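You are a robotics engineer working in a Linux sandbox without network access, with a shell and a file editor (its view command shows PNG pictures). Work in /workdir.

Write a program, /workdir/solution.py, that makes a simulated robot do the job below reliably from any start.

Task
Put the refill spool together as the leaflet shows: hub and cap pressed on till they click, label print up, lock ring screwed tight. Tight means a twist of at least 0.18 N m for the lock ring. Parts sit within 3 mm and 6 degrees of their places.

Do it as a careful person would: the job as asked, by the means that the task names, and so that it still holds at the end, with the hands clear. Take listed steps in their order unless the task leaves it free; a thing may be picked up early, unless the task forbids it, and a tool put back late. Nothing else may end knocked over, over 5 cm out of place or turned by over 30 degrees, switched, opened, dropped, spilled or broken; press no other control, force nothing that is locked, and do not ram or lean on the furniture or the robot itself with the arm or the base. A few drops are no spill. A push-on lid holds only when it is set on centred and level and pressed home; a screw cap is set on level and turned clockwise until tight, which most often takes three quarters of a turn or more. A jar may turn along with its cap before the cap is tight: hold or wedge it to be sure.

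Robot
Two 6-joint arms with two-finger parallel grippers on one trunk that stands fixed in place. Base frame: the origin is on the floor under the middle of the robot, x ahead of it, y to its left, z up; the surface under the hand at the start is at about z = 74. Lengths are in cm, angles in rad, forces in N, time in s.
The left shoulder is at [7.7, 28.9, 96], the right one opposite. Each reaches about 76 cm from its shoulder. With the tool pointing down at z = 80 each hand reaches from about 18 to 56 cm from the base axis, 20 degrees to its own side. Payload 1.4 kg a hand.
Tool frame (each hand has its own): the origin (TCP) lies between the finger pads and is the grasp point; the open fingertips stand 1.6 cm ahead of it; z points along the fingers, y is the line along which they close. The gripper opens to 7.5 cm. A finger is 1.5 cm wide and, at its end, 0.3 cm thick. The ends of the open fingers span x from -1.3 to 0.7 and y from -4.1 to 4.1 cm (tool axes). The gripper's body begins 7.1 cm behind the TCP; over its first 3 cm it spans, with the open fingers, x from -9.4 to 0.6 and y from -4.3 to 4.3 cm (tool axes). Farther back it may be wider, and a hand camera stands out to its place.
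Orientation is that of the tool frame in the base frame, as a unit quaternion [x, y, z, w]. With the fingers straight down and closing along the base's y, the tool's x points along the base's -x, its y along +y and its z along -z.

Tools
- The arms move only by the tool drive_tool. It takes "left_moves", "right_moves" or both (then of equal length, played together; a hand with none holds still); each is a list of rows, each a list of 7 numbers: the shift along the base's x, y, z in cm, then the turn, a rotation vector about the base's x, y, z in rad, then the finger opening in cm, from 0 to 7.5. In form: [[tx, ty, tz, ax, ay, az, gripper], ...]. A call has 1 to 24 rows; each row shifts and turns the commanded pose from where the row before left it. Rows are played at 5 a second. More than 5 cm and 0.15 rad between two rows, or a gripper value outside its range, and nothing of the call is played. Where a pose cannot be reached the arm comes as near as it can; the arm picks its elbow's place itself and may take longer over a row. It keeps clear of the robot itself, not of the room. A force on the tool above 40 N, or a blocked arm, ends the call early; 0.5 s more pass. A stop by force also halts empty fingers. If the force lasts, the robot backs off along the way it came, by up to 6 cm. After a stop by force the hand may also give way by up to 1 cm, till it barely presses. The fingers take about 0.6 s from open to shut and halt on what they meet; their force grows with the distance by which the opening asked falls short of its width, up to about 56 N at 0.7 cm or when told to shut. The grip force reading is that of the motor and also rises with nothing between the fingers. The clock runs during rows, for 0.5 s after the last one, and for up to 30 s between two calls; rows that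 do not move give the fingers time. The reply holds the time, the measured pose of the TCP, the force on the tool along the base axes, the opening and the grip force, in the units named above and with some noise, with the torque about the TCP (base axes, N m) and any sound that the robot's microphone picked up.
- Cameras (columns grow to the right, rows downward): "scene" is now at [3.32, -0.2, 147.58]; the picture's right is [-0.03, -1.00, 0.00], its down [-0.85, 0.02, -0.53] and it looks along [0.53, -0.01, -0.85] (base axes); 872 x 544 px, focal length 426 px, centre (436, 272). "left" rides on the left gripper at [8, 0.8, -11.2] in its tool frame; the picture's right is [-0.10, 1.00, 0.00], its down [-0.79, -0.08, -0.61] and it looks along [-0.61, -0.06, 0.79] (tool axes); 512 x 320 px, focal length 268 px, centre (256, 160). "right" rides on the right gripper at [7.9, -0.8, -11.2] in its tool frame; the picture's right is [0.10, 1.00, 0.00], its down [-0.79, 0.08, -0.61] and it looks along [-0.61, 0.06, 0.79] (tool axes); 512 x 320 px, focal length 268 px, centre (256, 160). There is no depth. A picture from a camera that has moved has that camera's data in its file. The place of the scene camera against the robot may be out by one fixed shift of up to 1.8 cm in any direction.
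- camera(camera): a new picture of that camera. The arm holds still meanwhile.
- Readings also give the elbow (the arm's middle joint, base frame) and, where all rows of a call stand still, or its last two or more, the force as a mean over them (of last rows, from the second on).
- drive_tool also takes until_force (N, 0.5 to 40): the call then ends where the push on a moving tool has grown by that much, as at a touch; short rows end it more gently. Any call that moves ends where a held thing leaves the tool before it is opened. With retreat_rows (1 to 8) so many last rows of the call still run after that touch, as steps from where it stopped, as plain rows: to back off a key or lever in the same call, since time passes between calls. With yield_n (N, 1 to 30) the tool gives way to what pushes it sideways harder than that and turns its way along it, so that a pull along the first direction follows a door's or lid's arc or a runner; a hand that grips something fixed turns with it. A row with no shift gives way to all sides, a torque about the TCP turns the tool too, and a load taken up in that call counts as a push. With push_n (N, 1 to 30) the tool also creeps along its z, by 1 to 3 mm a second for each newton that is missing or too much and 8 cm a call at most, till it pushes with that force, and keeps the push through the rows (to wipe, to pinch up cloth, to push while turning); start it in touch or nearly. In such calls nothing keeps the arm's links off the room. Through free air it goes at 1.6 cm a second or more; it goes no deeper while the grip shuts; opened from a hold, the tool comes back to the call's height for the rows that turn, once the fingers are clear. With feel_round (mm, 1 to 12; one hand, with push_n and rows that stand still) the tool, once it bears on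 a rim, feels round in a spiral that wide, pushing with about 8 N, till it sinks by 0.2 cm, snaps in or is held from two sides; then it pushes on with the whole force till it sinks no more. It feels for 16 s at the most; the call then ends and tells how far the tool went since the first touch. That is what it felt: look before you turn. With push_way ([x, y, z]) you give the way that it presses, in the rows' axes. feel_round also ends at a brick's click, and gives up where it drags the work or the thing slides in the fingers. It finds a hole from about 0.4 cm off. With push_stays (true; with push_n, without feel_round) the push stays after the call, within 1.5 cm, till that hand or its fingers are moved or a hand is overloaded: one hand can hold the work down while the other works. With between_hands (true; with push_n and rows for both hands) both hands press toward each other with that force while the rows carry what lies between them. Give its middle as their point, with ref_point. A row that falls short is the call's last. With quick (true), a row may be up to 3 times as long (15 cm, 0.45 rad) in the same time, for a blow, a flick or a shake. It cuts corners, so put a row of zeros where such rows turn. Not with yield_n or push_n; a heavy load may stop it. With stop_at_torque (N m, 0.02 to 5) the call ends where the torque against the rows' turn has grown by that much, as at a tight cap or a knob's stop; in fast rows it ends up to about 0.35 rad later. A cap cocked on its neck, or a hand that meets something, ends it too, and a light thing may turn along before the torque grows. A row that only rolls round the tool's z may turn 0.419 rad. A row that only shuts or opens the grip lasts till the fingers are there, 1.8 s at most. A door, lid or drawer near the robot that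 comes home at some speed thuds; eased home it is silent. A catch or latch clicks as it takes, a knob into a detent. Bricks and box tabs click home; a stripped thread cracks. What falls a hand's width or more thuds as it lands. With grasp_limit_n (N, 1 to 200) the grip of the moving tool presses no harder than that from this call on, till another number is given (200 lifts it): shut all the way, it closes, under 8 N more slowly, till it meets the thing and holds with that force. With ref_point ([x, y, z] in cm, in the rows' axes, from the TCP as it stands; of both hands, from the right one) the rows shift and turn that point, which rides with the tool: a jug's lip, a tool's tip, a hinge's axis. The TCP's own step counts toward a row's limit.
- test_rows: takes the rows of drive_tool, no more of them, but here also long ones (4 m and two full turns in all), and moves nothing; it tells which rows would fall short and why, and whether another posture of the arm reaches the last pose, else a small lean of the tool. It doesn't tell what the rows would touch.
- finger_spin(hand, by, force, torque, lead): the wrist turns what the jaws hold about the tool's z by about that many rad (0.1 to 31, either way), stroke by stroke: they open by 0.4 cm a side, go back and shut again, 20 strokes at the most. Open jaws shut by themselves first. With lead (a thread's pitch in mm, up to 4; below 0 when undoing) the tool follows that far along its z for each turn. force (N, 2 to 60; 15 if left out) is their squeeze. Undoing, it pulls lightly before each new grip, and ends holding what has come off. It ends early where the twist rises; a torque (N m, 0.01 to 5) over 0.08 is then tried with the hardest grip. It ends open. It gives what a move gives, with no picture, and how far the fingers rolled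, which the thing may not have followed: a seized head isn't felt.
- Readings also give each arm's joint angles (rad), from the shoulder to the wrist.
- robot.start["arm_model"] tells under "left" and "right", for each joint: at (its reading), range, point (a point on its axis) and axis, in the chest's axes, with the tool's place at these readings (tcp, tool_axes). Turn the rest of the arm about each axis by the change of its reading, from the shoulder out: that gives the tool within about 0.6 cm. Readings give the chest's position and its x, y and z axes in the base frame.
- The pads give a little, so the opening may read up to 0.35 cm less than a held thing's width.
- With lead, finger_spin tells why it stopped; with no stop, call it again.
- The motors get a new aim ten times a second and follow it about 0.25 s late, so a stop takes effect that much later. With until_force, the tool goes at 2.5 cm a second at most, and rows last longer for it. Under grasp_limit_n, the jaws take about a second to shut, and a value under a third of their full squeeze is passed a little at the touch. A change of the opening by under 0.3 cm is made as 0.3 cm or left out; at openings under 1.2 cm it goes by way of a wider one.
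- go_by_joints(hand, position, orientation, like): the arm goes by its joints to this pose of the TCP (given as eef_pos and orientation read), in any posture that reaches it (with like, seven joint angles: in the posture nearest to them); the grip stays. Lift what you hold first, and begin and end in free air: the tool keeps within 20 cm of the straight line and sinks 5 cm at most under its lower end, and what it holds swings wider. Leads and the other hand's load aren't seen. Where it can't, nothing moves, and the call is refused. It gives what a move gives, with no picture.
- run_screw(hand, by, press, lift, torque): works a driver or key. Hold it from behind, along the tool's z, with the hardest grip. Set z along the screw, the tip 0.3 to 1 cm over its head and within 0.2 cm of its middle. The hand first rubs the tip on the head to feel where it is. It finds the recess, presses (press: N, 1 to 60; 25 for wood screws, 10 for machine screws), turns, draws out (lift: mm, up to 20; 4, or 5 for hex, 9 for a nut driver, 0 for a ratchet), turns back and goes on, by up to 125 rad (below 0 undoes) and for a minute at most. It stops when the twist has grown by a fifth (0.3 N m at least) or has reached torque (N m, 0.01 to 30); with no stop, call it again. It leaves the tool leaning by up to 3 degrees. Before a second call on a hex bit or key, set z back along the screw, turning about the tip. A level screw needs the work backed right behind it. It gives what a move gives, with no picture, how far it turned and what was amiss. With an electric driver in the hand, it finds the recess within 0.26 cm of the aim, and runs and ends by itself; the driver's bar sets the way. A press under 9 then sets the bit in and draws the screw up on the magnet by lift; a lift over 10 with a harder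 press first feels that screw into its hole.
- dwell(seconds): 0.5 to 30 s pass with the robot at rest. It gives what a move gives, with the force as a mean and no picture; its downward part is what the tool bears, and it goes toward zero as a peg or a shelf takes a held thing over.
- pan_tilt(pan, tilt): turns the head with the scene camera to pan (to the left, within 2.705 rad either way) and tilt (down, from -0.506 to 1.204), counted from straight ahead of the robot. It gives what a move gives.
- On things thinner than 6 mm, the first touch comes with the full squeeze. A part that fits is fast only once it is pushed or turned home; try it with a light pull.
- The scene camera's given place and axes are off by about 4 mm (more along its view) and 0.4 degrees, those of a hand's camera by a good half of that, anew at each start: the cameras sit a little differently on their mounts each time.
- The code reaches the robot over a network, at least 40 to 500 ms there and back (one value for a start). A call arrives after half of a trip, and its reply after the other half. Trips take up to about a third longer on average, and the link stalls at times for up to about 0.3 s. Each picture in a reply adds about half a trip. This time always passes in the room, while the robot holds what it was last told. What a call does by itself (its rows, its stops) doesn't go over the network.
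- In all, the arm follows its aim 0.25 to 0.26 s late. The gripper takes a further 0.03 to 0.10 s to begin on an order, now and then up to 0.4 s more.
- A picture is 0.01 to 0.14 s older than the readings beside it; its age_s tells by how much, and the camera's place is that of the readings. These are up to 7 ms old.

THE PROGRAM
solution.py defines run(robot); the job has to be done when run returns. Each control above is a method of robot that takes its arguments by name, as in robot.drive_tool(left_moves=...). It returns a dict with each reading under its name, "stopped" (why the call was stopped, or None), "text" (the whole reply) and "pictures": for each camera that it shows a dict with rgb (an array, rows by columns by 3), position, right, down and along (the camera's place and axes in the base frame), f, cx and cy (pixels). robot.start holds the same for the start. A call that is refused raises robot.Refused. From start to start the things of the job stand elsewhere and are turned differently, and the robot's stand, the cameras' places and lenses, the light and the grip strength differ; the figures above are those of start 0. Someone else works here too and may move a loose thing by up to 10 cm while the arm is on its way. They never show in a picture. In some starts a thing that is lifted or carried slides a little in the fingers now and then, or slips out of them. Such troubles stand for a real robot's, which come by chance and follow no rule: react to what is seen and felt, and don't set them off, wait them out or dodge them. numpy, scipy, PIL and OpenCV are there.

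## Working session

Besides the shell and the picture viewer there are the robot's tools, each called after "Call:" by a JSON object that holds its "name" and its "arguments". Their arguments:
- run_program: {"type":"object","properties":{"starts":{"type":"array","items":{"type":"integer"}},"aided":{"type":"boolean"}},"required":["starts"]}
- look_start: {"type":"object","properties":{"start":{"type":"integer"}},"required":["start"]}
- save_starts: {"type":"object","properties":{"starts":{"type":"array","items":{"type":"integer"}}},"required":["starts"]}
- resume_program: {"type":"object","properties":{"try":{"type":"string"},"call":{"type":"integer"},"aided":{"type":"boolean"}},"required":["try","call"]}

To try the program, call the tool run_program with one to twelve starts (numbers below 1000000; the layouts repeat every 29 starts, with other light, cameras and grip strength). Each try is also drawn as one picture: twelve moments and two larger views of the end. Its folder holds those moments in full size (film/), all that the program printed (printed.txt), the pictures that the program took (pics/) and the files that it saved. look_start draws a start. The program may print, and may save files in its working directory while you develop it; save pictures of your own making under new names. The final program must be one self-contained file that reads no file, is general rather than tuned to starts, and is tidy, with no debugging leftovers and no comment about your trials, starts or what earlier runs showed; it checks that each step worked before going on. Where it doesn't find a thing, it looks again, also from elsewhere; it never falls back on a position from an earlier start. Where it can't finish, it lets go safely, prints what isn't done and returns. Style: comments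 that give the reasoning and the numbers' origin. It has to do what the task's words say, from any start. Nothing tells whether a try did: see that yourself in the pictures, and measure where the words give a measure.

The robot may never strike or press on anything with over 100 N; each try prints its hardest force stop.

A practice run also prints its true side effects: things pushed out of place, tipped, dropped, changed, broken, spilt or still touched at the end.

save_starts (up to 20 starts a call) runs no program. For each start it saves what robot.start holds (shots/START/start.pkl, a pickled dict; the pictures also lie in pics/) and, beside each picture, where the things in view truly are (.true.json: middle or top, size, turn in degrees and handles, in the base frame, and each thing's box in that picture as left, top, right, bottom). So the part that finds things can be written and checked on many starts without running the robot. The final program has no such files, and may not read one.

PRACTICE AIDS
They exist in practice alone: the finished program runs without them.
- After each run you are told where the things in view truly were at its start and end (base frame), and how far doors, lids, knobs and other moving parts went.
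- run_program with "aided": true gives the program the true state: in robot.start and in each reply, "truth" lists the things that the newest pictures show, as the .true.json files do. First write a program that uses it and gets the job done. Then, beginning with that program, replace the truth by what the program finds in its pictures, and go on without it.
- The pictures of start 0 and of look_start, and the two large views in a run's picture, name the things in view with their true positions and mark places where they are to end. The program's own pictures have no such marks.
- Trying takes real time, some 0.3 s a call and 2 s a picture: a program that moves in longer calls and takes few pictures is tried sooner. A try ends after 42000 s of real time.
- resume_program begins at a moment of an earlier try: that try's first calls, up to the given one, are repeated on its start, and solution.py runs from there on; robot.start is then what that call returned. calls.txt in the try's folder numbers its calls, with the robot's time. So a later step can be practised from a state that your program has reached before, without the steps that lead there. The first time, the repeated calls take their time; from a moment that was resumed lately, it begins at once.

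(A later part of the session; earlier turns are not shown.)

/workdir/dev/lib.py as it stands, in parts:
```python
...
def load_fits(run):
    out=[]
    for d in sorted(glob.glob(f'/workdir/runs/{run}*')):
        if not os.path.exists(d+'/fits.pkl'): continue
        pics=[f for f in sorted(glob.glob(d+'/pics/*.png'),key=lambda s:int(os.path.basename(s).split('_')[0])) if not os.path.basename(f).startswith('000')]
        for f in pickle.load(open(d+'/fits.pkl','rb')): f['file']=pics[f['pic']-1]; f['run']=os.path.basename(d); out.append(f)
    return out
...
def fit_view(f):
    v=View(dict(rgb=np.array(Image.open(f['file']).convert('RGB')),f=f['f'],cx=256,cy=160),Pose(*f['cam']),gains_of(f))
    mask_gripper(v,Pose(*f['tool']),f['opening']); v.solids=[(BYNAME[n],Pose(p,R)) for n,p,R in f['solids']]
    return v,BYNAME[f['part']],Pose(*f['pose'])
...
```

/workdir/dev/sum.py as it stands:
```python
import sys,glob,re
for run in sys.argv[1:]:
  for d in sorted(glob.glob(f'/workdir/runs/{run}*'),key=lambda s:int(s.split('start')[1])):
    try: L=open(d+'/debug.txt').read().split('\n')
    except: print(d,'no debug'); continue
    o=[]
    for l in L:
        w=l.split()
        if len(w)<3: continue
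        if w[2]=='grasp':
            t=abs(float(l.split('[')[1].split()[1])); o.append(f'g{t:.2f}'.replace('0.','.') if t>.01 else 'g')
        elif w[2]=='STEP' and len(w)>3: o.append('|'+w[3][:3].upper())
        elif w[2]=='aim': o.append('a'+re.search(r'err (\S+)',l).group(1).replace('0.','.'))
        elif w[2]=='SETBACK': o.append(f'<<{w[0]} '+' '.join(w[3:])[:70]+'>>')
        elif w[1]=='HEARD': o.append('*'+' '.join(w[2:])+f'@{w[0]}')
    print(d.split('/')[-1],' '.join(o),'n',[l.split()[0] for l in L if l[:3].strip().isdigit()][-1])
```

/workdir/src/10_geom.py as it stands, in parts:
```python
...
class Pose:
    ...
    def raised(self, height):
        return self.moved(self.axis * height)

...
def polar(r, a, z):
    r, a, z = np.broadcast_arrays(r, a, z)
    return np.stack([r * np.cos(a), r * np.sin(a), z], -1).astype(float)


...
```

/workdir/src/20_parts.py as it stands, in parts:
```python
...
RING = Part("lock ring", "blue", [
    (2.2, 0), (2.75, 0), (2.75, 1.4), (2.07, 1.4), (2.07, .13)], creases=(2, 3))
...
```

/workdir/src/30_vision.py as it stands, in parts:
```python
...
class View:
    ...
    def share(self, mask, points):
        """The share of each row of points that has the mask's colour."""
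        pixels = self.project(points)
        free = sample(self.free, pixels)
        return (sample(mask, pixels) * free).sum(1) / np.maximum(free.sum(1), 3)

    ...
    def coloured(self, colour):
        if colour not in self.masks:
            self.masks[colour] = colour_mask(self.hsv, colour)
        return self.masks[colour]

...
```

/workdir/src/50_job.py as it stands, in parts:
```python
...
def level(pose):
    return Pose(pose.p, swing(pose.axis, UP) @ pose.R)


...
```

```bash
cd /workdir && python3 dev/sum.py 042; tail -60 runs/042_start66/debug.txt
```

```text
042_start58 |LOW g |HUB g a.03 *snap@99 |REF g a.16 a.07 a.19 a.26 a.17 <<239 the refill does not slide on>> g a.04 |UPP g a.18 |LAB g <<381 test drop>> g a.18 |LOC g <<456 test drop>> <<490 the lock ring cannot be taken where it lies>> <<522 the lock ring cannot be taken where it lies>> <<561 the lock ring cannot be taken where it lies>> <<593 the lock ring cannot be taken where it lies>> g.21 g a.16 g.70 g.70 g.70 g.70 <<883 there is no good hold on the lock ring>> g a.13 |DES g <<1180 test drop>> g.70 g a.14 |CAP g <<1307 test drop>> g.70 g a.20 *snap@1411 n 1411
042_start62 |LOW g.35 |HUB g a.03 *snap@118 |REF g a.14 |UPP g a.06 |LAB g <<255 test drop>> g.63 g a.01 |LOC g <<368 test drop>> g.63 <<415 the lock ring is not in sight>> g a.21 *pop@501 *snap@505 |DES g <<706 test drop>> g.35 g.70 g a.05 |CAP g.56 *thud@861 <<862 test drop>> g a.13 *snap@922 n 922
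042_start65 |LOW g |HUB g a.10 *snap@100 |REF g <<128 the left arm was stopped: stopped in row 2 (left hand): the held thing>> g a.58 a.41 |UPP g a.12 |LAB g <<279 test drop>> g a.15 |LOC g <<358 test drop>> g a.18 |DES g *thud@634 <<635 test drop>> g.28 g.56 g.49 g.56 <<775 there is no good hold on the desiccant cartridge>> g.56 g.70 g a.06 <<914 the desiccant cartridge has not come to sit on its place>> |CAP g <<957 test drop>> g.21 g.14 g.70 g a.13 *snap@1138 n 1138
042_start66 |LOW g |HUB g a.03 *snap@106 |REF g a.22 |UPP g a.09 |LAB g <<237 test drop>> g g a.08 |LOC g <<348 test drop>> g a.08 |DES g.28 <<589 test drop>> |CAP g.28 <<634 the right arm was stopped: stopped in row 4 (right hand): the held thi>> g.70 g *pop@705 *snap@706 a1.07 a.74 a.10 *snap@770 n 770
042_start70 |LOW g |HUB g a.18 *snap@115 |REF g a.19 |UPP g a.17 |LAB g <<263 test drop>> g g a.13 |LOC g <<370 test drop>> g a.03 |DES g.42 *thud@642 <<643 test drop>> g.70 g a.13 |CAP g.28 <<775 test drop>> <<797 the cap cannot be taken where it lies>> <<820 the cap cannot be taken where it lies>> <<841 the cap cannot be taken where it lies>> <<862 the cap cannot be taken where it lies>> <<884 the cap cannot be taken where it lies>> <<907 the cap cannot be taken where it lies>> <<928 the cap cannot be taken where it lies>> n 928
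042_start71 |LOW g.28 |HUB g a.15 *snap@99 |REF g a.05 |UPP g a.17 |LAB g <<222 test drop>> g a.10 |LOC g <<295 test drop>> g.07 a.10 |DES g.28 <<567 test drop>> g.70 g a.09 |CAP g.56 <<698 the fingers missed the cap>> g.56 <<737 test drop>> g a.16 a.16 *snap@822 n 822
042_start72 |LOW g |HUB g <<89 the hub has slipped out of the fingers>> g a.09 *snap@138 |REF g a.11 |UPP g a.18 |LAB g <<275 test drop>> g <<302 the right arm was stopped: stopped in row 8 (right hand): the held thi>> g g a.06 |LOC g <<409 test drop>> g a.05 |DES g *thud@641 <<642 test drop>> g.56 g.70 g a.16 |CAP g.35 <<792 the fingers were stopped above the cap>> g.49 *thud@829 <<830 test drop>> g a.19 *snap@901 n 901
042_start73 |LOW g |HUB g a.07 *snap@99 |REF g a.26 |UPP g a.19 |LAB g <<228 test drop>> g.56 g <<296 the right arm was stopped: stopped in row 11 (right hand): the held th>> g a.09 |LOC g <<369 test drop>> g.35 a.15 *pop@454 *snap@458 |DES g *thud, thud@660 <<660 test drop>> <<717 the desiccant cartridge is nowhere to be seen>> <<774 the desiccant cartridge is nowhere to be seen>> <<832 the desiccant cartridge is nowhere to be seen>> <<889 the desiccant cartridge is nowhere to be seen>> <<946 the desiccant cartridge is nowhere to be seen>> <<1004 the desiccant cartridge is nowhere to be seen>> <<1061 the desiccant cartridge is nowhere to be seen>> n 1061
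042_start74 |LOW g |HUB g a.18 *snap@98 |REF g a.20 a.15 |UPP g a.15 |LAB g <<246 test drop>> g a.13 |LOC g <<327 test drop>> g a.18 |DES g <<580 test drop>> g.70 <<624 the desiccant cartridge is not in sight>> g a.05 |CAP g.56 *thud@707 <<708 test drop>> g.42 g.70 g a.08 *snap@835 n 835
042_start75 |LOW g |HUB g a.11 *snap@97 |REF g a.17 |UPP g <<180 the right arm was stopped: stopped in row 12 (right hand): the held th>> g a.22 |LAB g <<267 test drop>> g g a.25 |LOC g <<374 test drop>> <<411 the lock ring cannot be taken where it lies>> g.35 a.11 |DES <<700 the desiccant cartridge is not in sight>> <<710 the desiccant cartridge is not in sight>> <<735 the desiccant cartridge is not in sight>> g.42 <<769 test drop>> <<781 the desiccant cartridge is not in sight>> <<804 the desiccant cartridge is not in sight>> <<818 the desiccant cartridge is not in sight>> <<828 the desiccant cartridge is not in sight>> n 828
042_start76 |LOW g |HUB g a.17 *snap@101 |REF g a.26 |UPP g a.02 |LAB g <<237 test drop>> g.28 <<271 the label ring has slipped out of the fingers>> g.28 <<305 the fingers missed the label ring>> g a.12 |LOC g <<382 test drop>> g.35 a.13 |DES g.28 *thud@714 <<715 test drop>> g.70 g a.13 |CAP g *thud@845 <<846 test drop>> g.70 g a.07 *snap@947 n 947
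042_start77 |LOW g.28 |HUB g a.04 *snap@104 |REF g a.19 |UPP g a.16 |LAB g <<235 test drop>> g.28 a.26 |LOC g <<317 test drop>> g a.06 g.70 g.70 g.70 g.70 <<552 there is no good hold on the lock ring>> g a.08 |DES g *thud@834 <<835 test drop>> <<856 the desiccant cartridge cannot be taken where it lies>> <<878 the desiccant cartridge cannot be taken where it lies>> <<900 the desiccant cartridge cannot be taken where it lies>> <<922 the desiccant cartridge cannot be taken where it lies>> <<944 the desiccant cartridge cannot be taken where it lies>> <<966 the desiccant cartridge cannot be taken where it lies>> <<988 the desiccant cartridge cannot be taken where it lies>> n 988
607 r state 2.79 p[33.57 -2.85 83.3 ] F[-2.3 -2.8  6.1] Tz -0.05 op 0.0 gf 18.5 
608 r state 0.47 p[33.63 -2.77 80.98] F[ 0.9  0.8 11.3] Tz 0.0 op 0.0 gf 18.6 
609 r state 0.29 p[33.61 -2.74 80.8 ] F[ 1.9 -0.1 20.8] Tz 0.01 op 0.0 gf 18.0 
SNAP 613
613 r STEP cap true [ 61.4 -32.5  74.4] t4
617 r spot cap true [ 61.4 -32.5  74.4] t4 s0.92 [ 61.58 -34.87  74.16] lean[-3.53  0.77]
622 r spot cap true [ 61.4 -32.5  74.4] t4 s0.93 [ 61.72 -35.05  74.23] lean[-3.37  0.62]
626 r grasp [-0.02  0.28 -1.  ]
629 r state [-0.23 -0.01 -0.23] p[ 61.05 -35.06  76.79] F[-3.   0.2  0.6] Tz 0.0 op 5.97 gf 0.0 
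631 r shut p[ 61.15 -35.06  76.69] F[-0.2  1.5  1.3] Tz -0.03 op 3.62 gf 47.2 
633 r load cap true [ 61.6 -32.6  77.4] t4 s0.82 [ 61.96 -35.04  77.24] lean[-3.42  0.5 ] [ 0.07 -0.01  0.07]
634 r SETBACK the right arm was stopped: stopped in row 4 (right hand): the held thing left the tool; the commanded pose is now the measured one
643 r spot upper  true [32.6 -0.6 78.2] t0 s0.82 [32.57 -1.88 77.5 ] lean[0.3  0.02]
643 r survey cap true [ 66.8 -30.6  74. ] t180 s0.85 [ 65.9  -31.58  74.85] lean[-33.45  16.73]
646 r spot cap true [ 66.8 -30.6  74. ] t180 s0.90 [ 67.05 -33.03  75.87] lean[-0.   -1.04]
650 r spot cap true [ 66.8 -30.6  74. ] t180 s0.90 [ 66.99 -33.01  75.54] lean[ 0.   -0.64]
652 r spot cap true [ 66.8 -30.6  74. ] t180 s0.82 [ 66.94 -33.03  75.92] lean[ 0.22 -0.95]
656 r grasp [-0.01  0.7  -1.  ]
660 r state [0.14 0.08 0.12] p[ 66.5  -32.96  75.63] F[-4.5  0.   1.1] Tz 0.04 op 6.0 gf 0.0 
662 r shut p[ 66.51 -33.05  75.5 ] F[-2.9 -0.9  2.6] Tz 0.05 op 3.7 gf 50.7 
665 r load cap true [ 66.6 -30.8  76.1] t179 s0.85 [ 66.82 -32.97  78.06] lean[ 0.01 -0.93] [0.12 0.01 0.08]
665 r aside -2.45 False
669 r load cap true [ 32.1 -23.5  76.1] t103 s0.86 [ 32.51 -24.65  78.21] lean[-34.81 -43.87] [0.06 0.   0.02]
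683 r spot cap true [ 35.5 -20.2  74. ] t0 s0.77 [ 35.34 -22.15  73.26] lean[-2.21  1.09]
687 r spot cap true [ 35.5 -20.2  74. ] t0 s0.94 [ 35.54 -22.39  73.43] lean[-0.14  0.37]
690 r spot cap true [ 35.5 -20.2  74. ] t0 s0.94 [ 35.64 -22.29  73.36] lean[0.05 0.29]
692 r grasp [ 0.09  0.   -1.  ]
694 r state [ 0.06 -0.04 -0.01] p[ 35.7  -22.33  76.05] F[-2.7 -1.   0.9] Tz 0.03 op 6.0 gf 0.0 
696 r shut p[ 35.73 -22.24  75.93] F[ 0.4 -0.4 -0.2] Tz 0.02 op 3.6 gf 47.0 
698 r load cap true [ 35.7 -20.2  76.5] t0 s0.84 [ 35.74 -22.24  75.96] lean[0.46 0.83] [ 0.07 -0.02  0.02]
702 r load cap true [33.  -0.6 83. ] t1 s0.75 [32.73 -1.89 82.69] lean[-0.42  1.39] [ 0.01 -0.01  0.08]
702 r spot upper  true [32.6 -0.6 78.2] t0 s0.92 [32.26 -1.79 77.89] lean[ 0.37 -0.16]
702 r neck hub true [32.6 -0.5 74.4] t0 s0.16 [32.38 -1.87 74.09] lean[ 0.01 -0.  ]
705 HEARD pop
706 HEARD snap
708 r load cap true [33.2 -0.4 82.6] t5 s0.81 [32.64 -1.54 82.11] lean[4.67 1.8 ] [ 0.15  0.06 -0.13]
708 r spot upper  true [32.6 -0.6 78.2] t0 s0.90 [31.97 -1.61 77.54] lean[ 0.6  -0.12]
708 r neck hub true [32.6 -0.5 74.4] t0 s0.08 [31.95 -1.62 73.73] lean[ 0. -0.]
714 r load cap true [33.4 -0.3 82.7] t1 s0.86 [32.58 -1.38 82.1 ] lean[0.54 0.97] [ 0.06  0.01 -0.04]
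714 r spot upper  true [32.5 -0.5 78.2] t0 s0.91 [31.65 -1.59 77.57] lean[ 1.02 -0.05]
714 r neck hub true [32.6 -0.5 74.4] t0 s0.03 [31.73 -1.65 73.77] lean[ 0.01 -0.  ]
719 r aim cap believed [0.03 0.42 3.17] true [1.1 0.4 3.1] err 1.07 lean [-0.19 -0.88] t1
719 r state 2.97 p[31.63 -1.19 84.43] F[ 6.7 -0.8 22.8] Tz 0.02 op 3.62 gf 48.0 
732 r load cap true [31.8 -0.2 80.3] t4 s0.88 [31.63 -1.65 80.33] lean[2.9  3.15] [ 0.06  0.   -0.04]
732 r spot upper  true [25.8 -2.5 78.2] t0 s0.87 [25.66 -3.85 78.  ] lean[0.22 0.06]
732 r neck hub true [25.8 -2.5 74.4] t0 s0.21 [25.72 -3.81 74.2 ] lean[ 0. -0.]
734 r aim cap believed [-0.04 -0.06  1.22] true [ 0.7 -0.1  1. ] err 0.74 lean [-0.1   0.27] t2
737 r state 0.62 p[25.68 -3.82 82.5 ] F[-0.5 -0.4  4.6] Tz 0.01 op 3.62 gf 47.9 
743 r load cap true [25.8 -2.7 80.6] t3 s0.74 [25.57 -3.98 80.62] lean[1.54 2.48] [ 0.05 -0.02 -0.09]
743 r spot upper  true [25.1 -2.8 78.2] t0 s0.84 [24.92 -3.92 78.  ] lean[ 0.23 -0.32]
743 r neck hub true [25.2 -2.7 74.4] t0 s0.86 [24.92 -3.94 74.2 ] lean[ 0. -0.]
746 r aim cap believed [ 0.23 -0.01  1.32] true [ 0.2 -0.1  1.1] err 0.10 lean [0.08 0.18] t1
750 r state 0.32 p[24.98 -3.83 82.15] F[-2.3 -3.   5.2] Tz -0.01 op 3.62 gf 48.3 
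756 r spot upper  true [25.1 -2.8 78.2] t0 s0.86 [24.9  -4.08 77.86] lean[ 0.49 -0.23]
756 r cover 1.0
759 r spot upper  true [25.1 -2.8 78.2] t0 s0.86 [24.9 -4.1 77.9] lean[ 0.45 -0.24]
769 r press p[24.93 -4.06 82.3 ] F[-1.1 -0.9 10.1] Tz -0.03 op 0.0 gf 35.7 
770 HEARD snap
770 r press p[24.9  -4.01 82.1 ] F[-0.4  0.3 17.7] Tz 0.0 op 0.0 gf 35.6 heard: snap
SNAP 773
```

```bash
cd /workdir && sed -n '/^5[6-9][0-9] /p;/^60[0-9] /p' runs/042_start66/debug.txt | cut -c1-200; cat > /tmp/rim.py <<'E'
exec(open('/workdir/dev/lib.py').read())
import re
for run in ('037','041','042'):
  for d in sorted(glob.glob(f'/workdir/runs/{run}*')):
    L=open(d+'/debug.txt').read().split('\n'); step=None; ns=[]
    for l in L:
        w=l.split()
        if len(w)>3 and w[2]=='STEP': step=w[3]
        if len(w)>3 and w[2]=='cover' and step=='desicc': ns.append((int(w[0]),w[3]))
    F=load_fits(os.path.basename(d)); o=[]
    for n,c in ns:
        f=[f for f in F if f['n']==n and f['tag']=='spot' and f['run']==os.path.basename(d)]
        if not f: continue
        v,part,pose=fit_view(f[0]); ring=level(pose).raised(.6)
        o.append((n,c,[round(float(v.share(v.coloured('yellow'),ring(polar(r,np.arange(24)*np.pi/12,RING.height))[None])[0]),2) for r in (2.1,2.4,2.7)]))
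    print(os.path.basename(d),o)
E
python3 /tmp/rim.py
```

```text
565 r STEP desicc true [60.  24.3 74.4] t0
571 l spot desicc true [60.  24.3 74.4] t0 s0.92 [59.97 23.56 74.55] lean[-0.02 -0.31]
574 l spot desicc true [60.  24.3 74.4] t0 s0.95 [60.06 23.5  74.54] lean[ 0.15 -0.5 ]
576 l grasp [-0.12  0.28 -1.  ]
579 l state [-0.04  0.03 -0.07] p[59.58 23.58 79.66] F[-3.7  0.1 -0.6] Tz -0.02 op 5.08 gf 0.1 
581 l shut p[59.78 23.54 79.66] F[ 0.9 -0.6  2.1] Tz 0.04 op 2.83 gf 18.9 
583 l load desicc true [60.1 24.4 76.7] t1 s0.94 [60.17 23.43 76.99] lean[0.93 0.86] [-0.09 -0.03  0.05]
589 l DROP desicc true [32.4 -1.1 78.3] t55 0.92
589 l SETBACK test drop
595 l spot upper  true [33.4 -1.4 78.2] t0 s0.82 [33.42 -2.68 77.51] lean[0.18 0.06]
595 l survey desicc true [32.4 -1.1 78.3] t55 s0.95 [32.78 -2.47 77.91] lean[-0.01 -0.18]
598 r spot upper  true [33.4 -1.4 78.2] t0 s0.92 [33.33 -2.84 77.92] lean[ 0.37 -0.11]
598 r neck hub true [33.5 -1.3 74.4] t0 s0.12 [33.24 -2.87 74.11] lean[0. 0.]
598 r cover 0.99812824
607 r state 2.79 p[33.57 -2.85 83.3 ] F[-2.3 -2.8  6.1] Tz -0.05 op 0.0 gf 18.5 
608 r state 0.47 p[33.63 -2.77 80.98] F[ 0.9  0.8 11.3] Tz 0.0 op 0.0 gf 18.6 
609 r state 0.29 p[33.61 -2.74 80.8 ] F[ 1.9 -0.1 20.8] Tz 0.01 op 0.0 gf 18.0 
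037_start1 [(536, '1.0', [0.0, 0.0, 0.0])]
037_start11 [(539, '1.0', [0.0, 0.0, 0.0])]
037_start12 [(580, '1.0', [0.0, 0.0, 0.0])]
037_start15 [(580, '1.0', [0.0, 0.0, 0.0])]
037_start16 [(536, '1.0', [0.0, 0.0, 0.0])]
037_start17 [(573, '1.0', [0.0, 0.0, 0.0])]
037_start18 [(581, '1.0', [0.0, 0.0, 0.0])]
037_start26 [(509, '1.0', [0.0, 0.0, 0.0])]
037_start27 [(737, '1.0', [0.0, 0.0, 0.0])]
037_start4 [(601, '1.0', [0.0, 0.0, 0.0])]
037_start8 [(533, '1.0', [0.0, 0.0, 0.0])]
037_start9 [(538, '1.0', [0.0, 0.0, 0.0])]
041_start58 []
041_start59 [(902, '1.0', [0.0, 0.0, 0.0])]
041_start60 [(859, '1.0', [0.0, 0.0, 0.0])]
041_start61 [(850, '1.0', [0.0, 0.0, 0.0])]
041_start62 [(960, '1.0', [0.0, 0.0, 0.0])]
041_start63 [(902, '1.0', [0.0, 0.0, 0.0])]
041_start64 [(826, '1.0', [0.0, 0.0, 0.0])]
041_start65 []
041_start66 []
041_start67 [(916, '1.0', [0.0, 0.0, 0.0])]
041_start68 [(1098, '1.0', [0.0, 0.0, 0.0])]
041_start69 [(1015, '1.0', [0.0, 0.0, 0.0])]
042_start58 [(1270, '1.0', [0.0, 0.0, 0.0])]
042_start62 [(827, '1.0', [0.0, 0.0, 0.0])]
042_start65 [(923, '1.0', [0.0, 0.0, 0.0])]
042_start66 [(598, '0.99812824', [0.34, 0.29, 0.25])]
042_start70 [(730, '1.0', [0.0, 0.0, 0.0])]
042_start71 [(660, '1.0', [0.0, 0.0, 0.0])]
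042_start72 [(757, '1.0', [0.0, 0.0, 0.0])]
042_start73 []
042_start74 [(672, '1.0', [0.0, 0.0, 0.0])]
042_start75 []
042_start76 [(810, '1.0', [0.0, 0.0, 0.0])]
042_start77 []
```

```bash
cd /workdir && sed -n '/^6[3-9][0-9] /p;/^7[0-9][0-9] /p;/^8[0-9][0-9] /p;/^9[0-2][0-9] /p' runs/042_start65/debug.txt | cut -c1-170; ls runs/042_start65 runs/042_start66 runs/042_start77
```

```text
630 l load desicc true [53.5 29.9 76.7] t0 s0.87 [54.58 30.08 77.12] lean[ 0.24 -0.86] [ 0.09  0.09 -0.07]
634 HEARD thud
635 l DROP desicc true [42.5 16.9 73.8] t90 0.71
635 l SETBACK test drop
641 l spot upper  true [32.4  8.2 78.2] t0 s0.82 [33.65  8.53 78.08] lean[0.15 0.11]
641 l survey desicc true [42.5 16.9 73.8] t90 s0.77 [44.23 16.86 74.25] lean[-23.19  14.71]
644 l spot desicc true [42.5 16.9 73.8] t90 s0.82 [44.4  19.51 75.47] lean[-15.23 -55.23]
648 l spot desicc true [42.5 16.9 73.8] t90 s0.91 [44.24 19.65 75.76] lean[-15.07 -55.09]
651 l spot desicc true [42.5 16.9 73.8] t90 s0.83 [44.23 19.73 75.68] lean[-14.55 -55.36]
653 l grasp [ 1.22  0.28 -1.  ]
658 l state [-0.05  0.05 -0.08] p[43.23 16.16 76.31] F[-0.9  0.2  0.5] Tz -0.01 op 5.1 gf 0.1 
660 l shut p[43.38 16.13 76.22] F[-1.3  0.5  1. ] Tz 0.04 op 2.82 gf 16.4 
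662 l load desicc true [42.6 16.9 75.9] t90 s0.95 [44.22 19.66 77.88] lean[-14.04 -55.5 ] [-0.01  0.    0.05]
662 l aside -1.33 False
666 l load desicc true [31.9 26.5 75.8] t93 s0.86 [34.78 28.98 77.23] lean[-36.66 -43.98] [-0.12 -0.11  0.44]
676 l spot desicc true [31.5 26.8 73.9] t90 s0.91 [34.04 29.07 75.7 ] lean[-34.77 -45.49]
680 l spot desicc true [31.5 26.8 73.9] t90 s0.88 [34.15 29.18 75.64] lean[-34.85 -45.23]
683 l spot desicc true [31.5 26.8 73.9] t90 s0.85 [34.12 29.04 75.58] lean[-35.1  -45.23]
685 l grasp [ 0.96  0.56 -1.  ]
691 l state [ 0.1  -0.02 -0.05] p[31.79 25.88 76.16] F[-1.1  0.4  0.4] Tz 0.01 op 5.1 gf 0.0 
693 l shut p[31.75 25.91 76.13] F[-0.5 -0.6  0.4] Tz 0.0 op 2.82 gf 15.2 
695 l load desicc true [31.8 26.7 76.3] t90 s0.86 [34.45 29.07 78.11] lean[-34.68 -45.57] [-0.05 -0.02  0.13]
695 l aside -1.05 False
699 l load desicc true [31.9 26.6 76. ] t92 s0.87 [34.6  28.97 77.77] lean[-35.13 -45.26] [-0.01 -0.01  0.04]
709 l spot desicc true [31.9 26.8 73.7] t90 s0.88 [34.63 29.16 75.52] lean[-35.19 -45.06]
713 l spot desicc true [31.9 26.8 73.7] t90 s0.89 [34.46 29.26 75.64] lean[-34.65 -45.54]
716 l spot desicc true [31.9 26.8 73.7] t90 s0.86 [34.54 29.26 75.51] lean[-34.58 -45.59]
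720 l grasp [ 0.96  0.49 -1.  ]
725 l state [ 0.31 -0.08  0.13] p[32.48 26.05 76.25] F[-0.3 -0.6  0.7] Tz -0.03 op 5.16 gf 0.0 
727 l shut p[32.48 26.05 76.19] F[-0.5 -0.3  1.3] Tz 0.01 op 2.79 gf 16.2 
729 l load desicc true [32.  26.7 76.2] t90 s0.84 [34.71 29.03 78.03] lean[-34.05 -46.  ] [ 0.08 -0.    0.02]
729 l aside -1.13 False
733 l load desicc true [31.7 26.5 76. ] t93 s0.86 [34.4  28.86 77.77] lean[-35.61 -44.88] [ 0.02 -0.01  0.01]
743 l spot desicc true [32.2 26.5 73.7] t90 s0.88 [34.72 28.77 75.58] lean[-34.7  -45.55]
747 l spot desicc true [32.2 26.5 73.7] t90 s0.90 [34.83 28.91 75.57] lean[-34.99 -45.1 ]
750 l spot desicc true [32.2 26.5 73.7] t90 s0.86 [34.87 28.84 75.48] lean[-34.82 -45.43]
752 l grasp [ 0.95  0.56 -1.  ]
757 l state [ 0.11 -0.1  -0.09] p[32.57 25.59 76.  ] F[-1.6  1.7  1. ] Tz -0.03 op 5.16 gf 0.1 
759 l shut p[32.53 25.65 75.95] F[ 0.  -0.2  0.4] Tz 0.01 op 2.82 gf 16.2 
761 l load desicc true [32.4 26.4 76.3] t90 s0.89 [35.08 28.82 78.09] lean[-33.65 -46.3 ] [-0.02  0.02  0.03]
761 l aside -1.06 False
765 l load desicc true [31.6 26.5 76. ] t93 s0.80 [34.25 28.9  77.77] lean[-34.62 -45.65] [ 0.01  0.01 -0.01]
775 l spot desicc true [31.9 26.7 73.7] t90 s0.87 [34.56 28.92 75.54] lean[-34.99 -45.35]
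775 l SETBACK there is no good hold on the desiccant cartridge
782 l spot upper  true [32.4  8.2 78.2] t0 s0.82 [33.71  8.54 77.95] lean[0.04 0.12]
782 l survey desicc true [31.9 26.7 73.7] t90 s0.76 [31.49 25.48 74.89] lean[23.24 23.18]
785 l spot desicc true [31.9 26.7 73.7] t90 s0.86 [34.44 28.81 75.67] lean[-34.67 -45.59]
789 l spot desicc true [31.9 26.7 73.7] t90 s0.86 [34.66 29.2  75.56] lean[-35.06 -44.9 ]
792 l spot desicc true [31.9 26.7 73.7] t90 s0.86 [34.55 28.93 75.51] lean[-34.82 -45.46]
794 l grasp [ 0.95  0.56 -1.  ]
800 l state [ 0.01 -0.03 -0.03] p[32.15 25.74 76.12] F[-0.5  0.1  0.6] Tz -0.04 op 5.1 gf 0.2 
802 l shut p[32.12 25.71 75.94] F[-0.3  0.3  1.3] Tz 0.0 op 2.82 gf 16.2 
804 l load desicc true [32.  26.7 76.3] t90 s0.84 [34.61 28.98 78.15] lean[-34.14 -45.98] [-0.02 -0.01  0.06]
804 l aside -1.05 False
808 l load desicc true [47.9 21.1 76.5] t92 s0.87 [51.71 21.15 78.17] lean[-56.74   7.96] [-0.02 -0.01  0.03]
821 l spot desicc true [48.4 21.2 73.9] t90 s0.86 [52.16 21.11 75.41] lean[-56.7    8.24]
825 l spot desicc true [48.4 21.2 73.9] t90 s0.93 [52.02 21.06 75.54] lean[-56.66   8.37]
831 l spot desicc true [48.4 21.2 73.9] t90 s0.88 [52.54 21.23 75.22] lean[-56.79   7.24]
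834 l grasp [ 0.05  0.7  -1.  ]
840 l state [0.08 0.09 0.03] p[48.58 21.83 75.8 ] F[-1.6 -0.1  2.2] Tz 0.0 op 5.1 gf 0.0 
842 l shut p[48.65 21.7  75.82] F[-0.8  0.7  1. ] Tz -0.02 op 2.82 gf 16.0 
844 l aside -0.9 False
864 l spot desicc true [48.3 21.8 74. ] t180 s0.85 [49.35 21.93 74.04] lean[-0.02  0.01]
869 l spot desicc true [48.3 21.8 74. ] t180 s0.90 [49.48 22.04 74.16] lean[ 0.25 -0.54]
872 l spot desicc true [48.3 21.8 74. ] t180 s0.93 [49.43 21.98 74.15] lean[ 0.12 -0.51]
874 l grasp [-1.44  0.   -1.  ]
877 l state [-0.16  0.03 -0.26] p[49.27 22.01 78.99] F[-3.5  1.   0.3] Tz -0.02 op 5.16 gf 0.1 
879 l shut p[49.32 21.93 78.86] F[-1.3  0.8  0.4] Tz -0.03 op 2.79 gf 15.6 
881 l load desicc true [47.9 21.8 75.9] t178 s0.95 [48.97 22.04 76.29] lean[ 2.17 -0.91] [ 0.08 -0.01  0.12]
885 l load desicc true [32.5  8.2 82.4] t180 s0.85 [33.73  8.62 82.76] lean[ 0.41 -0.72] [0.03 0.01 0.11]
885 l spot upper  true [32.4  8.2 78.2] t0 s0.92 [33.6   8.57 78.63] lean[-0.08  0.19]
885 l neck hub true [32.4  8.1 74.4] t0 s0.78 [33.6   8.52 74.82] lean[-0.03  0.02]
887 l load desicc true [32.6  8.  81.9] t179 s0.84 [33.8   8.32 82.34] lean[-0.05 -0.01] [0.03 0.01 0.01]
887 l spot upper  true [32.4  8.2 78.2] t0 s0.93 [33.63  8.54 78.64] lean[-0.01  0.1 ]
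887 l neck hub true [32.4  8.1 74.4] t0 s0.82 [33.63  8.51 74.84] lean[-0.04  0.01]
891 l load desicc true [32.3  8.1 80.9] t180 s0.85 [33.52  8.53 81.37] lean[ 0.89 -0.08] [ 0.02 -0.01 -0.04]
891 l spot upper  true [32.4  8.2 78.2] t0 s0.92 [33.65  8.63 78.62] lean[-0.01  0.17]
891 l neck hub true [32.4  8.1 74.4] t0 s0.68 [33.66  8.61 74.82] lean[0.   0.01]
901 l aim desicc believed [ 0.07 -0.05  5.95] true [ 0.1 -0.1  6. ] err 0.06 lean [ 0.71 -0.58] t180
908 l state -0.06 p[33.78  8.54 81.98] F[-2.5  1.   0.7] Tz 0.04 op 2.79 gf 17.0 
914 l spot upper  true [30.9  9.5 83.2] t3 s0.32 [32.43  6.05 78.85] lean[0.21 0.04]
914 l SETBACK the desiccant cartridge has not come to sit on its place
920 l spot upper  true [31.3  9.7 78.2] t0 s0.82 [32.5  10.01 78.13] lean[0.27 0.11]
920 l survey desicc true [31.3  9.6 74.4] t180 s0.70 [31.48  9.34 78.58] lean[-0.05 -0.08]
923 l spot upper  true [31.3  9.7 78.2] t0 s0.90 [32.48 10.1  78.61] lean[0.   0.08]
923 l neck hub true [31.3  9.6 74.4] t0 s0.93 [32.46 10.06 74.8 ] lean[ 0.   -0.01]
923 l cover 1.0
runs/042_start65:
calls.txt
debug.txt
film
film.png
fits.pkl
log.pkl
pics
printed.txt
snap108.pkl
snap1141.pkl
snap204.pkl
snap23.pkl
snap255.pkl
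snap336.pkl
snap612.pkl
snap63.pkl
snap935.pkl
solution.py

runs/042_start66:
calls.txt
debug.txt
film
film.png
fits.pkl
log.pkl
pics
printed.txt
snap116.pkl
snap165.pkl
snap212.pkl
snap22.pkl
snap324.pkl
snap565.pkl
snap613.pkl
snap68.pkl
snap773.pkl
solution.py

runs/042_start77:
calls.txt
debug.txt
film
film.png
fits.pkl
log.pkl
pics
printed.txt
snap114.pkl
snap159.pkl
snap210.pkl
snap24.pkl
snap296.pkl
snap67.pkl
snap808.pkl
solution.py
```

```bash
cd /workdir && sed -n '/^8[0-7][0-9] /p' runs/042_start77/debug.txt | cut -c1-170; sed -n '/^4[5-9][0-9] /p;/^5[0-9][0-9] /p;/^6[0-5][0-9] /p' runs/042_start58/debug.txt | cut -c1-170
```

```text
808 r STEP desicc true [57.1 22.7 74.4] t0
814 l spot desicc true [57.1 22.7 74.4] t0 s0.96 [56.94 22.13 74.38] lean[0.43 0.46]
818 l spot desicc true [57.1 22.7 74.4] t0 s0.97 [56.97 22.41 74.48] lean[0.16 0.03]
823 l grasp [ 1.6  0.  -1. ]
826 l state [0.15 0.08 0.08] p[57.12 22.48 79.66] F[ 3.2 -0.5  0.5] Tz 0.0 op 5.08 gf 0.1 
828 l shut p[56.92 22.46 78.93] F[ 0.4 -0.8  0.1] Tz 0.0 op 2.81 gf 18.5 
830 l load desicc true [57.  22.7 76.5] t1 s0.96 [56.9  22.34 76.7 ] lean[ 1.09 -0.04] [-0.   -0.02 -0.01]
834 HEARD thud
835 l DROP desicc true [36.7  8.4 73.7] t90 0.49
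835 l SETBACK test drop
841 l spot upper  true [34.3 -0.7 78.2] t0 s0.83 [34.47 -1.27 77.53] lean[ 0.45 -0.01]
841 l survey desicc true [36.7  8.4 73.7] t90 s0.73 [38.72  8.38 75.54] lean[-54.69 -16.69]
844 l spot desicc true [36.7  8.4 73.7] t90 s0.91 [38.88  8.41 75.38] lean[-55.09 -15.67]
847 l spot desicc true [36.7  8.4 73.7] t90 s0.89 [39.18  8.51 75.1 ] lean[-54.57 -17.26]
850 l spot desicc true [36.7  8.4 73.7] t90 s0.79 [39.04  8.41 75.05] lean[-55.12 -15.56]
853 l spot desicc true [36.7  8.4 73.7] t90 s0.85 [38.86  8.48 75.46] lean[-54.88 -16.4 ]
856 l spot desicc true [36.7  8.4 73.7] t90 s0.96 [38.98  8.59 75.4 ] lean[-54.92 -16.32]
856 l SETBACK the desiccant cartridge cannot be taken where it lies
863 l spot upper  true [34.3 -0.7 78.2] t0 s0.83 [34.56 -1.28 77.34] lean[ 0.26 -0.09]
863 l survey desicc true [36.7  8.4 73.7] t90 s0.74 [38.7   8.4  75.52] lean[-54.46 -17.29]
866 l spot desicc true [36.7  8.4 73.7] t90 s0.94 [38.81  8.43 75.46] lean[-55.2  -15.26]
869 l spot desicc true [36.7  8.4 73.7] t90 s0.92 [39.08  8.5  75.19] lean[-54.82 -16.66]
872 l spot desicc true [36.7  8.4 73.7] t90 s0.95 [38.97  8.67 75.46] lean[-54.52 -17.59]
875 l spot desicc true [36.7  8.4 73.7] t90 s0.87 [38.83  8.47 75.64] lean[-54.97 -15.85]
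878 l spot desicc true [36.7  8.4 73.7] t90 s0.96 [38.99  8.62 75.46] lean[-54.97 -16.14]
878 l SETBACK the desiccant cartridge cannot be taken where it lies
451 r load lock r true [ 43.7 -22.8  76.7] t0 s0.92 [ 44.32 -23.03  76.13] lean[0.05 0.13] [ 0.02  0.02 -0.02]
456 r DROP lock r true [36.4 -6.7 73.9] t69 0.63
456 r SETBACK test drop
463 r spot upper  true [33.2  1.1 78.2] t0 s0.82 [33.72  1.4  77.82] lean[ 0.21 -0.03]
463 r survey lock r true [36.4 -6.7 73.9] t69 s0.72 [35.3  -6.22 80.96] lean[-23.4   49.85]
466 l spot lock r true [36.4 -6.7 73.9] t69 s0.79 [36.53 -7.25 77.59] lean[-8.65 27.04]
469 l spot lock r true [36.4 -6.7 73.9] t69 s0.71 [36.43 -7.48 77.82] lean[-9.13 27.18]
472 l spot lock r true [36.4 -6.7 73.9] t69 s0.61 [ 40.49 -10.41  77.08] lean[-23.9   20.45]
478 r spot lock r true [36.4 -6.7 73.9] t69 s0.92 [36.3  -7.55 76.84] lean[-16.51  50.45]
484 l spot lock r true [36.4 -6.7 73.9] t69 s0.66 [36.65 -7.71 77.02] lean[-18.1   50.22]
486 l spot lock r true [36.4 -6.7 73.9] t69 s0.64 [39.83 -9.53 76.75] lean[-28.22  25.13]
490 l spot lock r true [36.4 -6.7 73.9] t69 s0.60 [36.29 -6.94 77.29] lean[-20.74  53.23]
490 l SETBACK the lock ring cannot be taken where it lies
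498 l spot upper  true [33.2  1.1 78.2] t0 s0.82 [33.74  1.39 77.79] lean[ 0.19 -0.04]
498 l survey lock r true [36.4 -6.7 73.9] t69 s0.70 [35.3  -6.22 80.92] lean[-23.01  50.12]
501 l spot lock r true [36.4 -6.7 73.9] t69 s0.71 [36.51 -7.28 77.67] lean[-7.07 26.13]
504 l spot lock r true [36.4 -6.7 73.9] t69 s0.75 [36.65 -7.23 77.77] lean[-15.54  24.38]
507 l spot lock r true [36.4 -6.7 73.9] t69 s0.62 [35.61 -9.42 78.54] lean[-7.97 30.21]
511 l spot lock r true [36.4 -6.7 73.9] t69 s0.71 [36.25 -7.4  77.81] lean[-9.04 28.97]
514 l spot lock r true [36.4 -6.7 73.9] t69 s0.71 [ 34.8  -11.48  77.77] lean[ 0.67 29.52]
518 l spot lock r true [36.4 -6.7 73.9] t69 s0.74 [36.43 -7.38 77.21] lean[-19.26  52.47]
522 l spot lock r true [36.4 -6.7 73.9] t69 s0.75 [36.57 -7.22 77.72] lean[-8.68 22.69]
522 l SETBACK the lock ring cannot be taken where it lies
529 l spot upper  true [33.2  1.1 78.2] t0 s0.82 [33.73  1.4  77.8 ] lean[ 0.22 -0.04]
529 l survey lock r true [36.4 -6.7 73.9] t69 s0.73 [36.05 -6.75 78.93] lean[-19.9   50.14]
532 l spot lock r true [36.4 -6.7 73.9] t69 s0.75 [36.62 -7.29 77.73] lean[-8.83 24.87]
536 l spot lock r true [36.4 -6.7 73.9] t69 s0.70 [36.41 -7.44 77.73] lean[-9.06 25.  ]
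541 l spot lock r true [36.4 -6.7 73.9] t69 s0.63 [ 36.07 -12.14  77.17] lean[-0.75 30.34]
545 l spot lock r true [36.4 -6.7 73.9] t69 s0.70 [36.28 -7.41 77.29] lean[-18.68  52.76]
550 l spot lock r true [36.4 -6.7 73.9] t69 s0.69 [36.55 -7.17 77.71] lean[-8.63 21.21]
555 l spot lock r true [36.4 -6.7 73.9] t69 s0.71 [36.53 -7.38 77.75] lean[-9.02 25.21]
561 l spot lock r true [36.4 -6.7 73.9] t69 s0.58 [ 34.99 -11.64  77.58] lean[ 0.84 29.68]
561 l SETBACK the lock ring cannot be taken where it lies
569 l spot upper  true [33.2  1.1 78.2] t0 s0.82 [33.74  1.4  77.79] lean[ 0.21 -0.04]
569 l survey lock r true [36.4 -6.7 73.9] t69 s0.70 [34.94 -6.4  80.97] lean[-22.35  50.44]
572 l spot lock r true [36.4 -6.7 73.9] t69 s0.72 [36.44 -7.16 77.72] lean[-7.32 25.3 ]
575 l spot lock r true [36.4 -6.7 73.9] t69 s0.73 [36.35 -7.41 77.82] lean[-8.09 24.94]
577 l spot lock r true [36.4 -6.7 73.9] t69 s0.67 [ 35.89 -11.2   77.71] lean[-1.55 30.58]
581 l spot lock r true [36.4 -6.7 73.9] t69 s0.66 [36.3  -7.22 77.21] lean[-19.82  53.2 ]
585 l spot lock r true [36.4 -6.7 73.9] t69 s0.64 [36.59 -7.26 77.27] lean[-18.28  51.31]
589 l spot lock r true [36.4 -6.7 73.9] t69 s0.60 [ 35.97 -12.13  77.02] lean[-2.41 30.75]
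593 l spot lock r true [36.4 -6.7 73.9] t69 s0.71 [36.49 -7.62 77.2 ] lean[-18.52  50.84]
593 l SETBACK the lock ring cannot be taken where it lies
601 l spot upper  true [33.2  1.1 78.2] t0 s0.82 [33.74  1.4  77.78] lean[ 0.21 -0.02]
601 l survey lock r true [36.4 -6.7 73.9] t69 s0.72 [36.06 -6.76 78.92] lean[-20.12  50.03]
604 l spot lock r true [36.4 -6.7 73.9] t69 s0.76 [36.57 -7.28 77.76] lean[-8.44 24.42]
608 l spot lock r true [36.4 -6.7 73.9] t69 s0.70 [36.4  -7.53 77.65] lean[-8.3  24.68]
612 l spot lock r true [36.4 -6.7 73.9] t69 s0.59 [ 36.93 -13.49  77.09] lean[-1.33 27.84]
617 l spot lock r true [36.4 -6.7 73.9] t69 s0.66 [36.32 -7.09 77.1 ] lean[-17.78  35.09]
622 l spot lock r true [36.4 -6.7 73.9] t69 s0.72 [36.64 -7.42 77.31] lean[-11.04  30.12]
625 l spot lock r true [36.4 -6.7 73.9] t69 s0.64 [36.36 -7.35 77.74] lean[-12.07  29.09]
628 l grasp [-1.16  0.21 -1.  ]
634 l state [-0.01 -0.08 -0.24] p[36.1  -6.86 77.71] F[-2.7  3.9  0.8] Tz -0.01 op 6.79 gf 0.1 
636 l shut p[36.21 -6.94 77.62] F[-0.9  0.4  0.1] Tz 0.05 op 5.42 gf 54.8 
639 l load lock r true [36.2 -6.5 76.2] t70 s0.60 [36.52 -7.61 79.22] lean[-17.29  37.02] [-0.31  0.02  1.27]
639 l aside -2.17 False
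643 l load lock r true [33.1 20.6 77.6] t115 s0.89 [33.18 20.68 78.71] lean[-30.14  41.81] [-0.05 -0.06 -0.32]
653 l spot lock r true [35.1 18.3 74. ] t180 s0.97 [34.82 18.89 73.18] lean[ 0.13 -0.03]
657 l spot lock r true [35.1 18.3 74. ] t180 s0.95 [35.64 18.77 73.27] lean[-0.05 -0.11]
```

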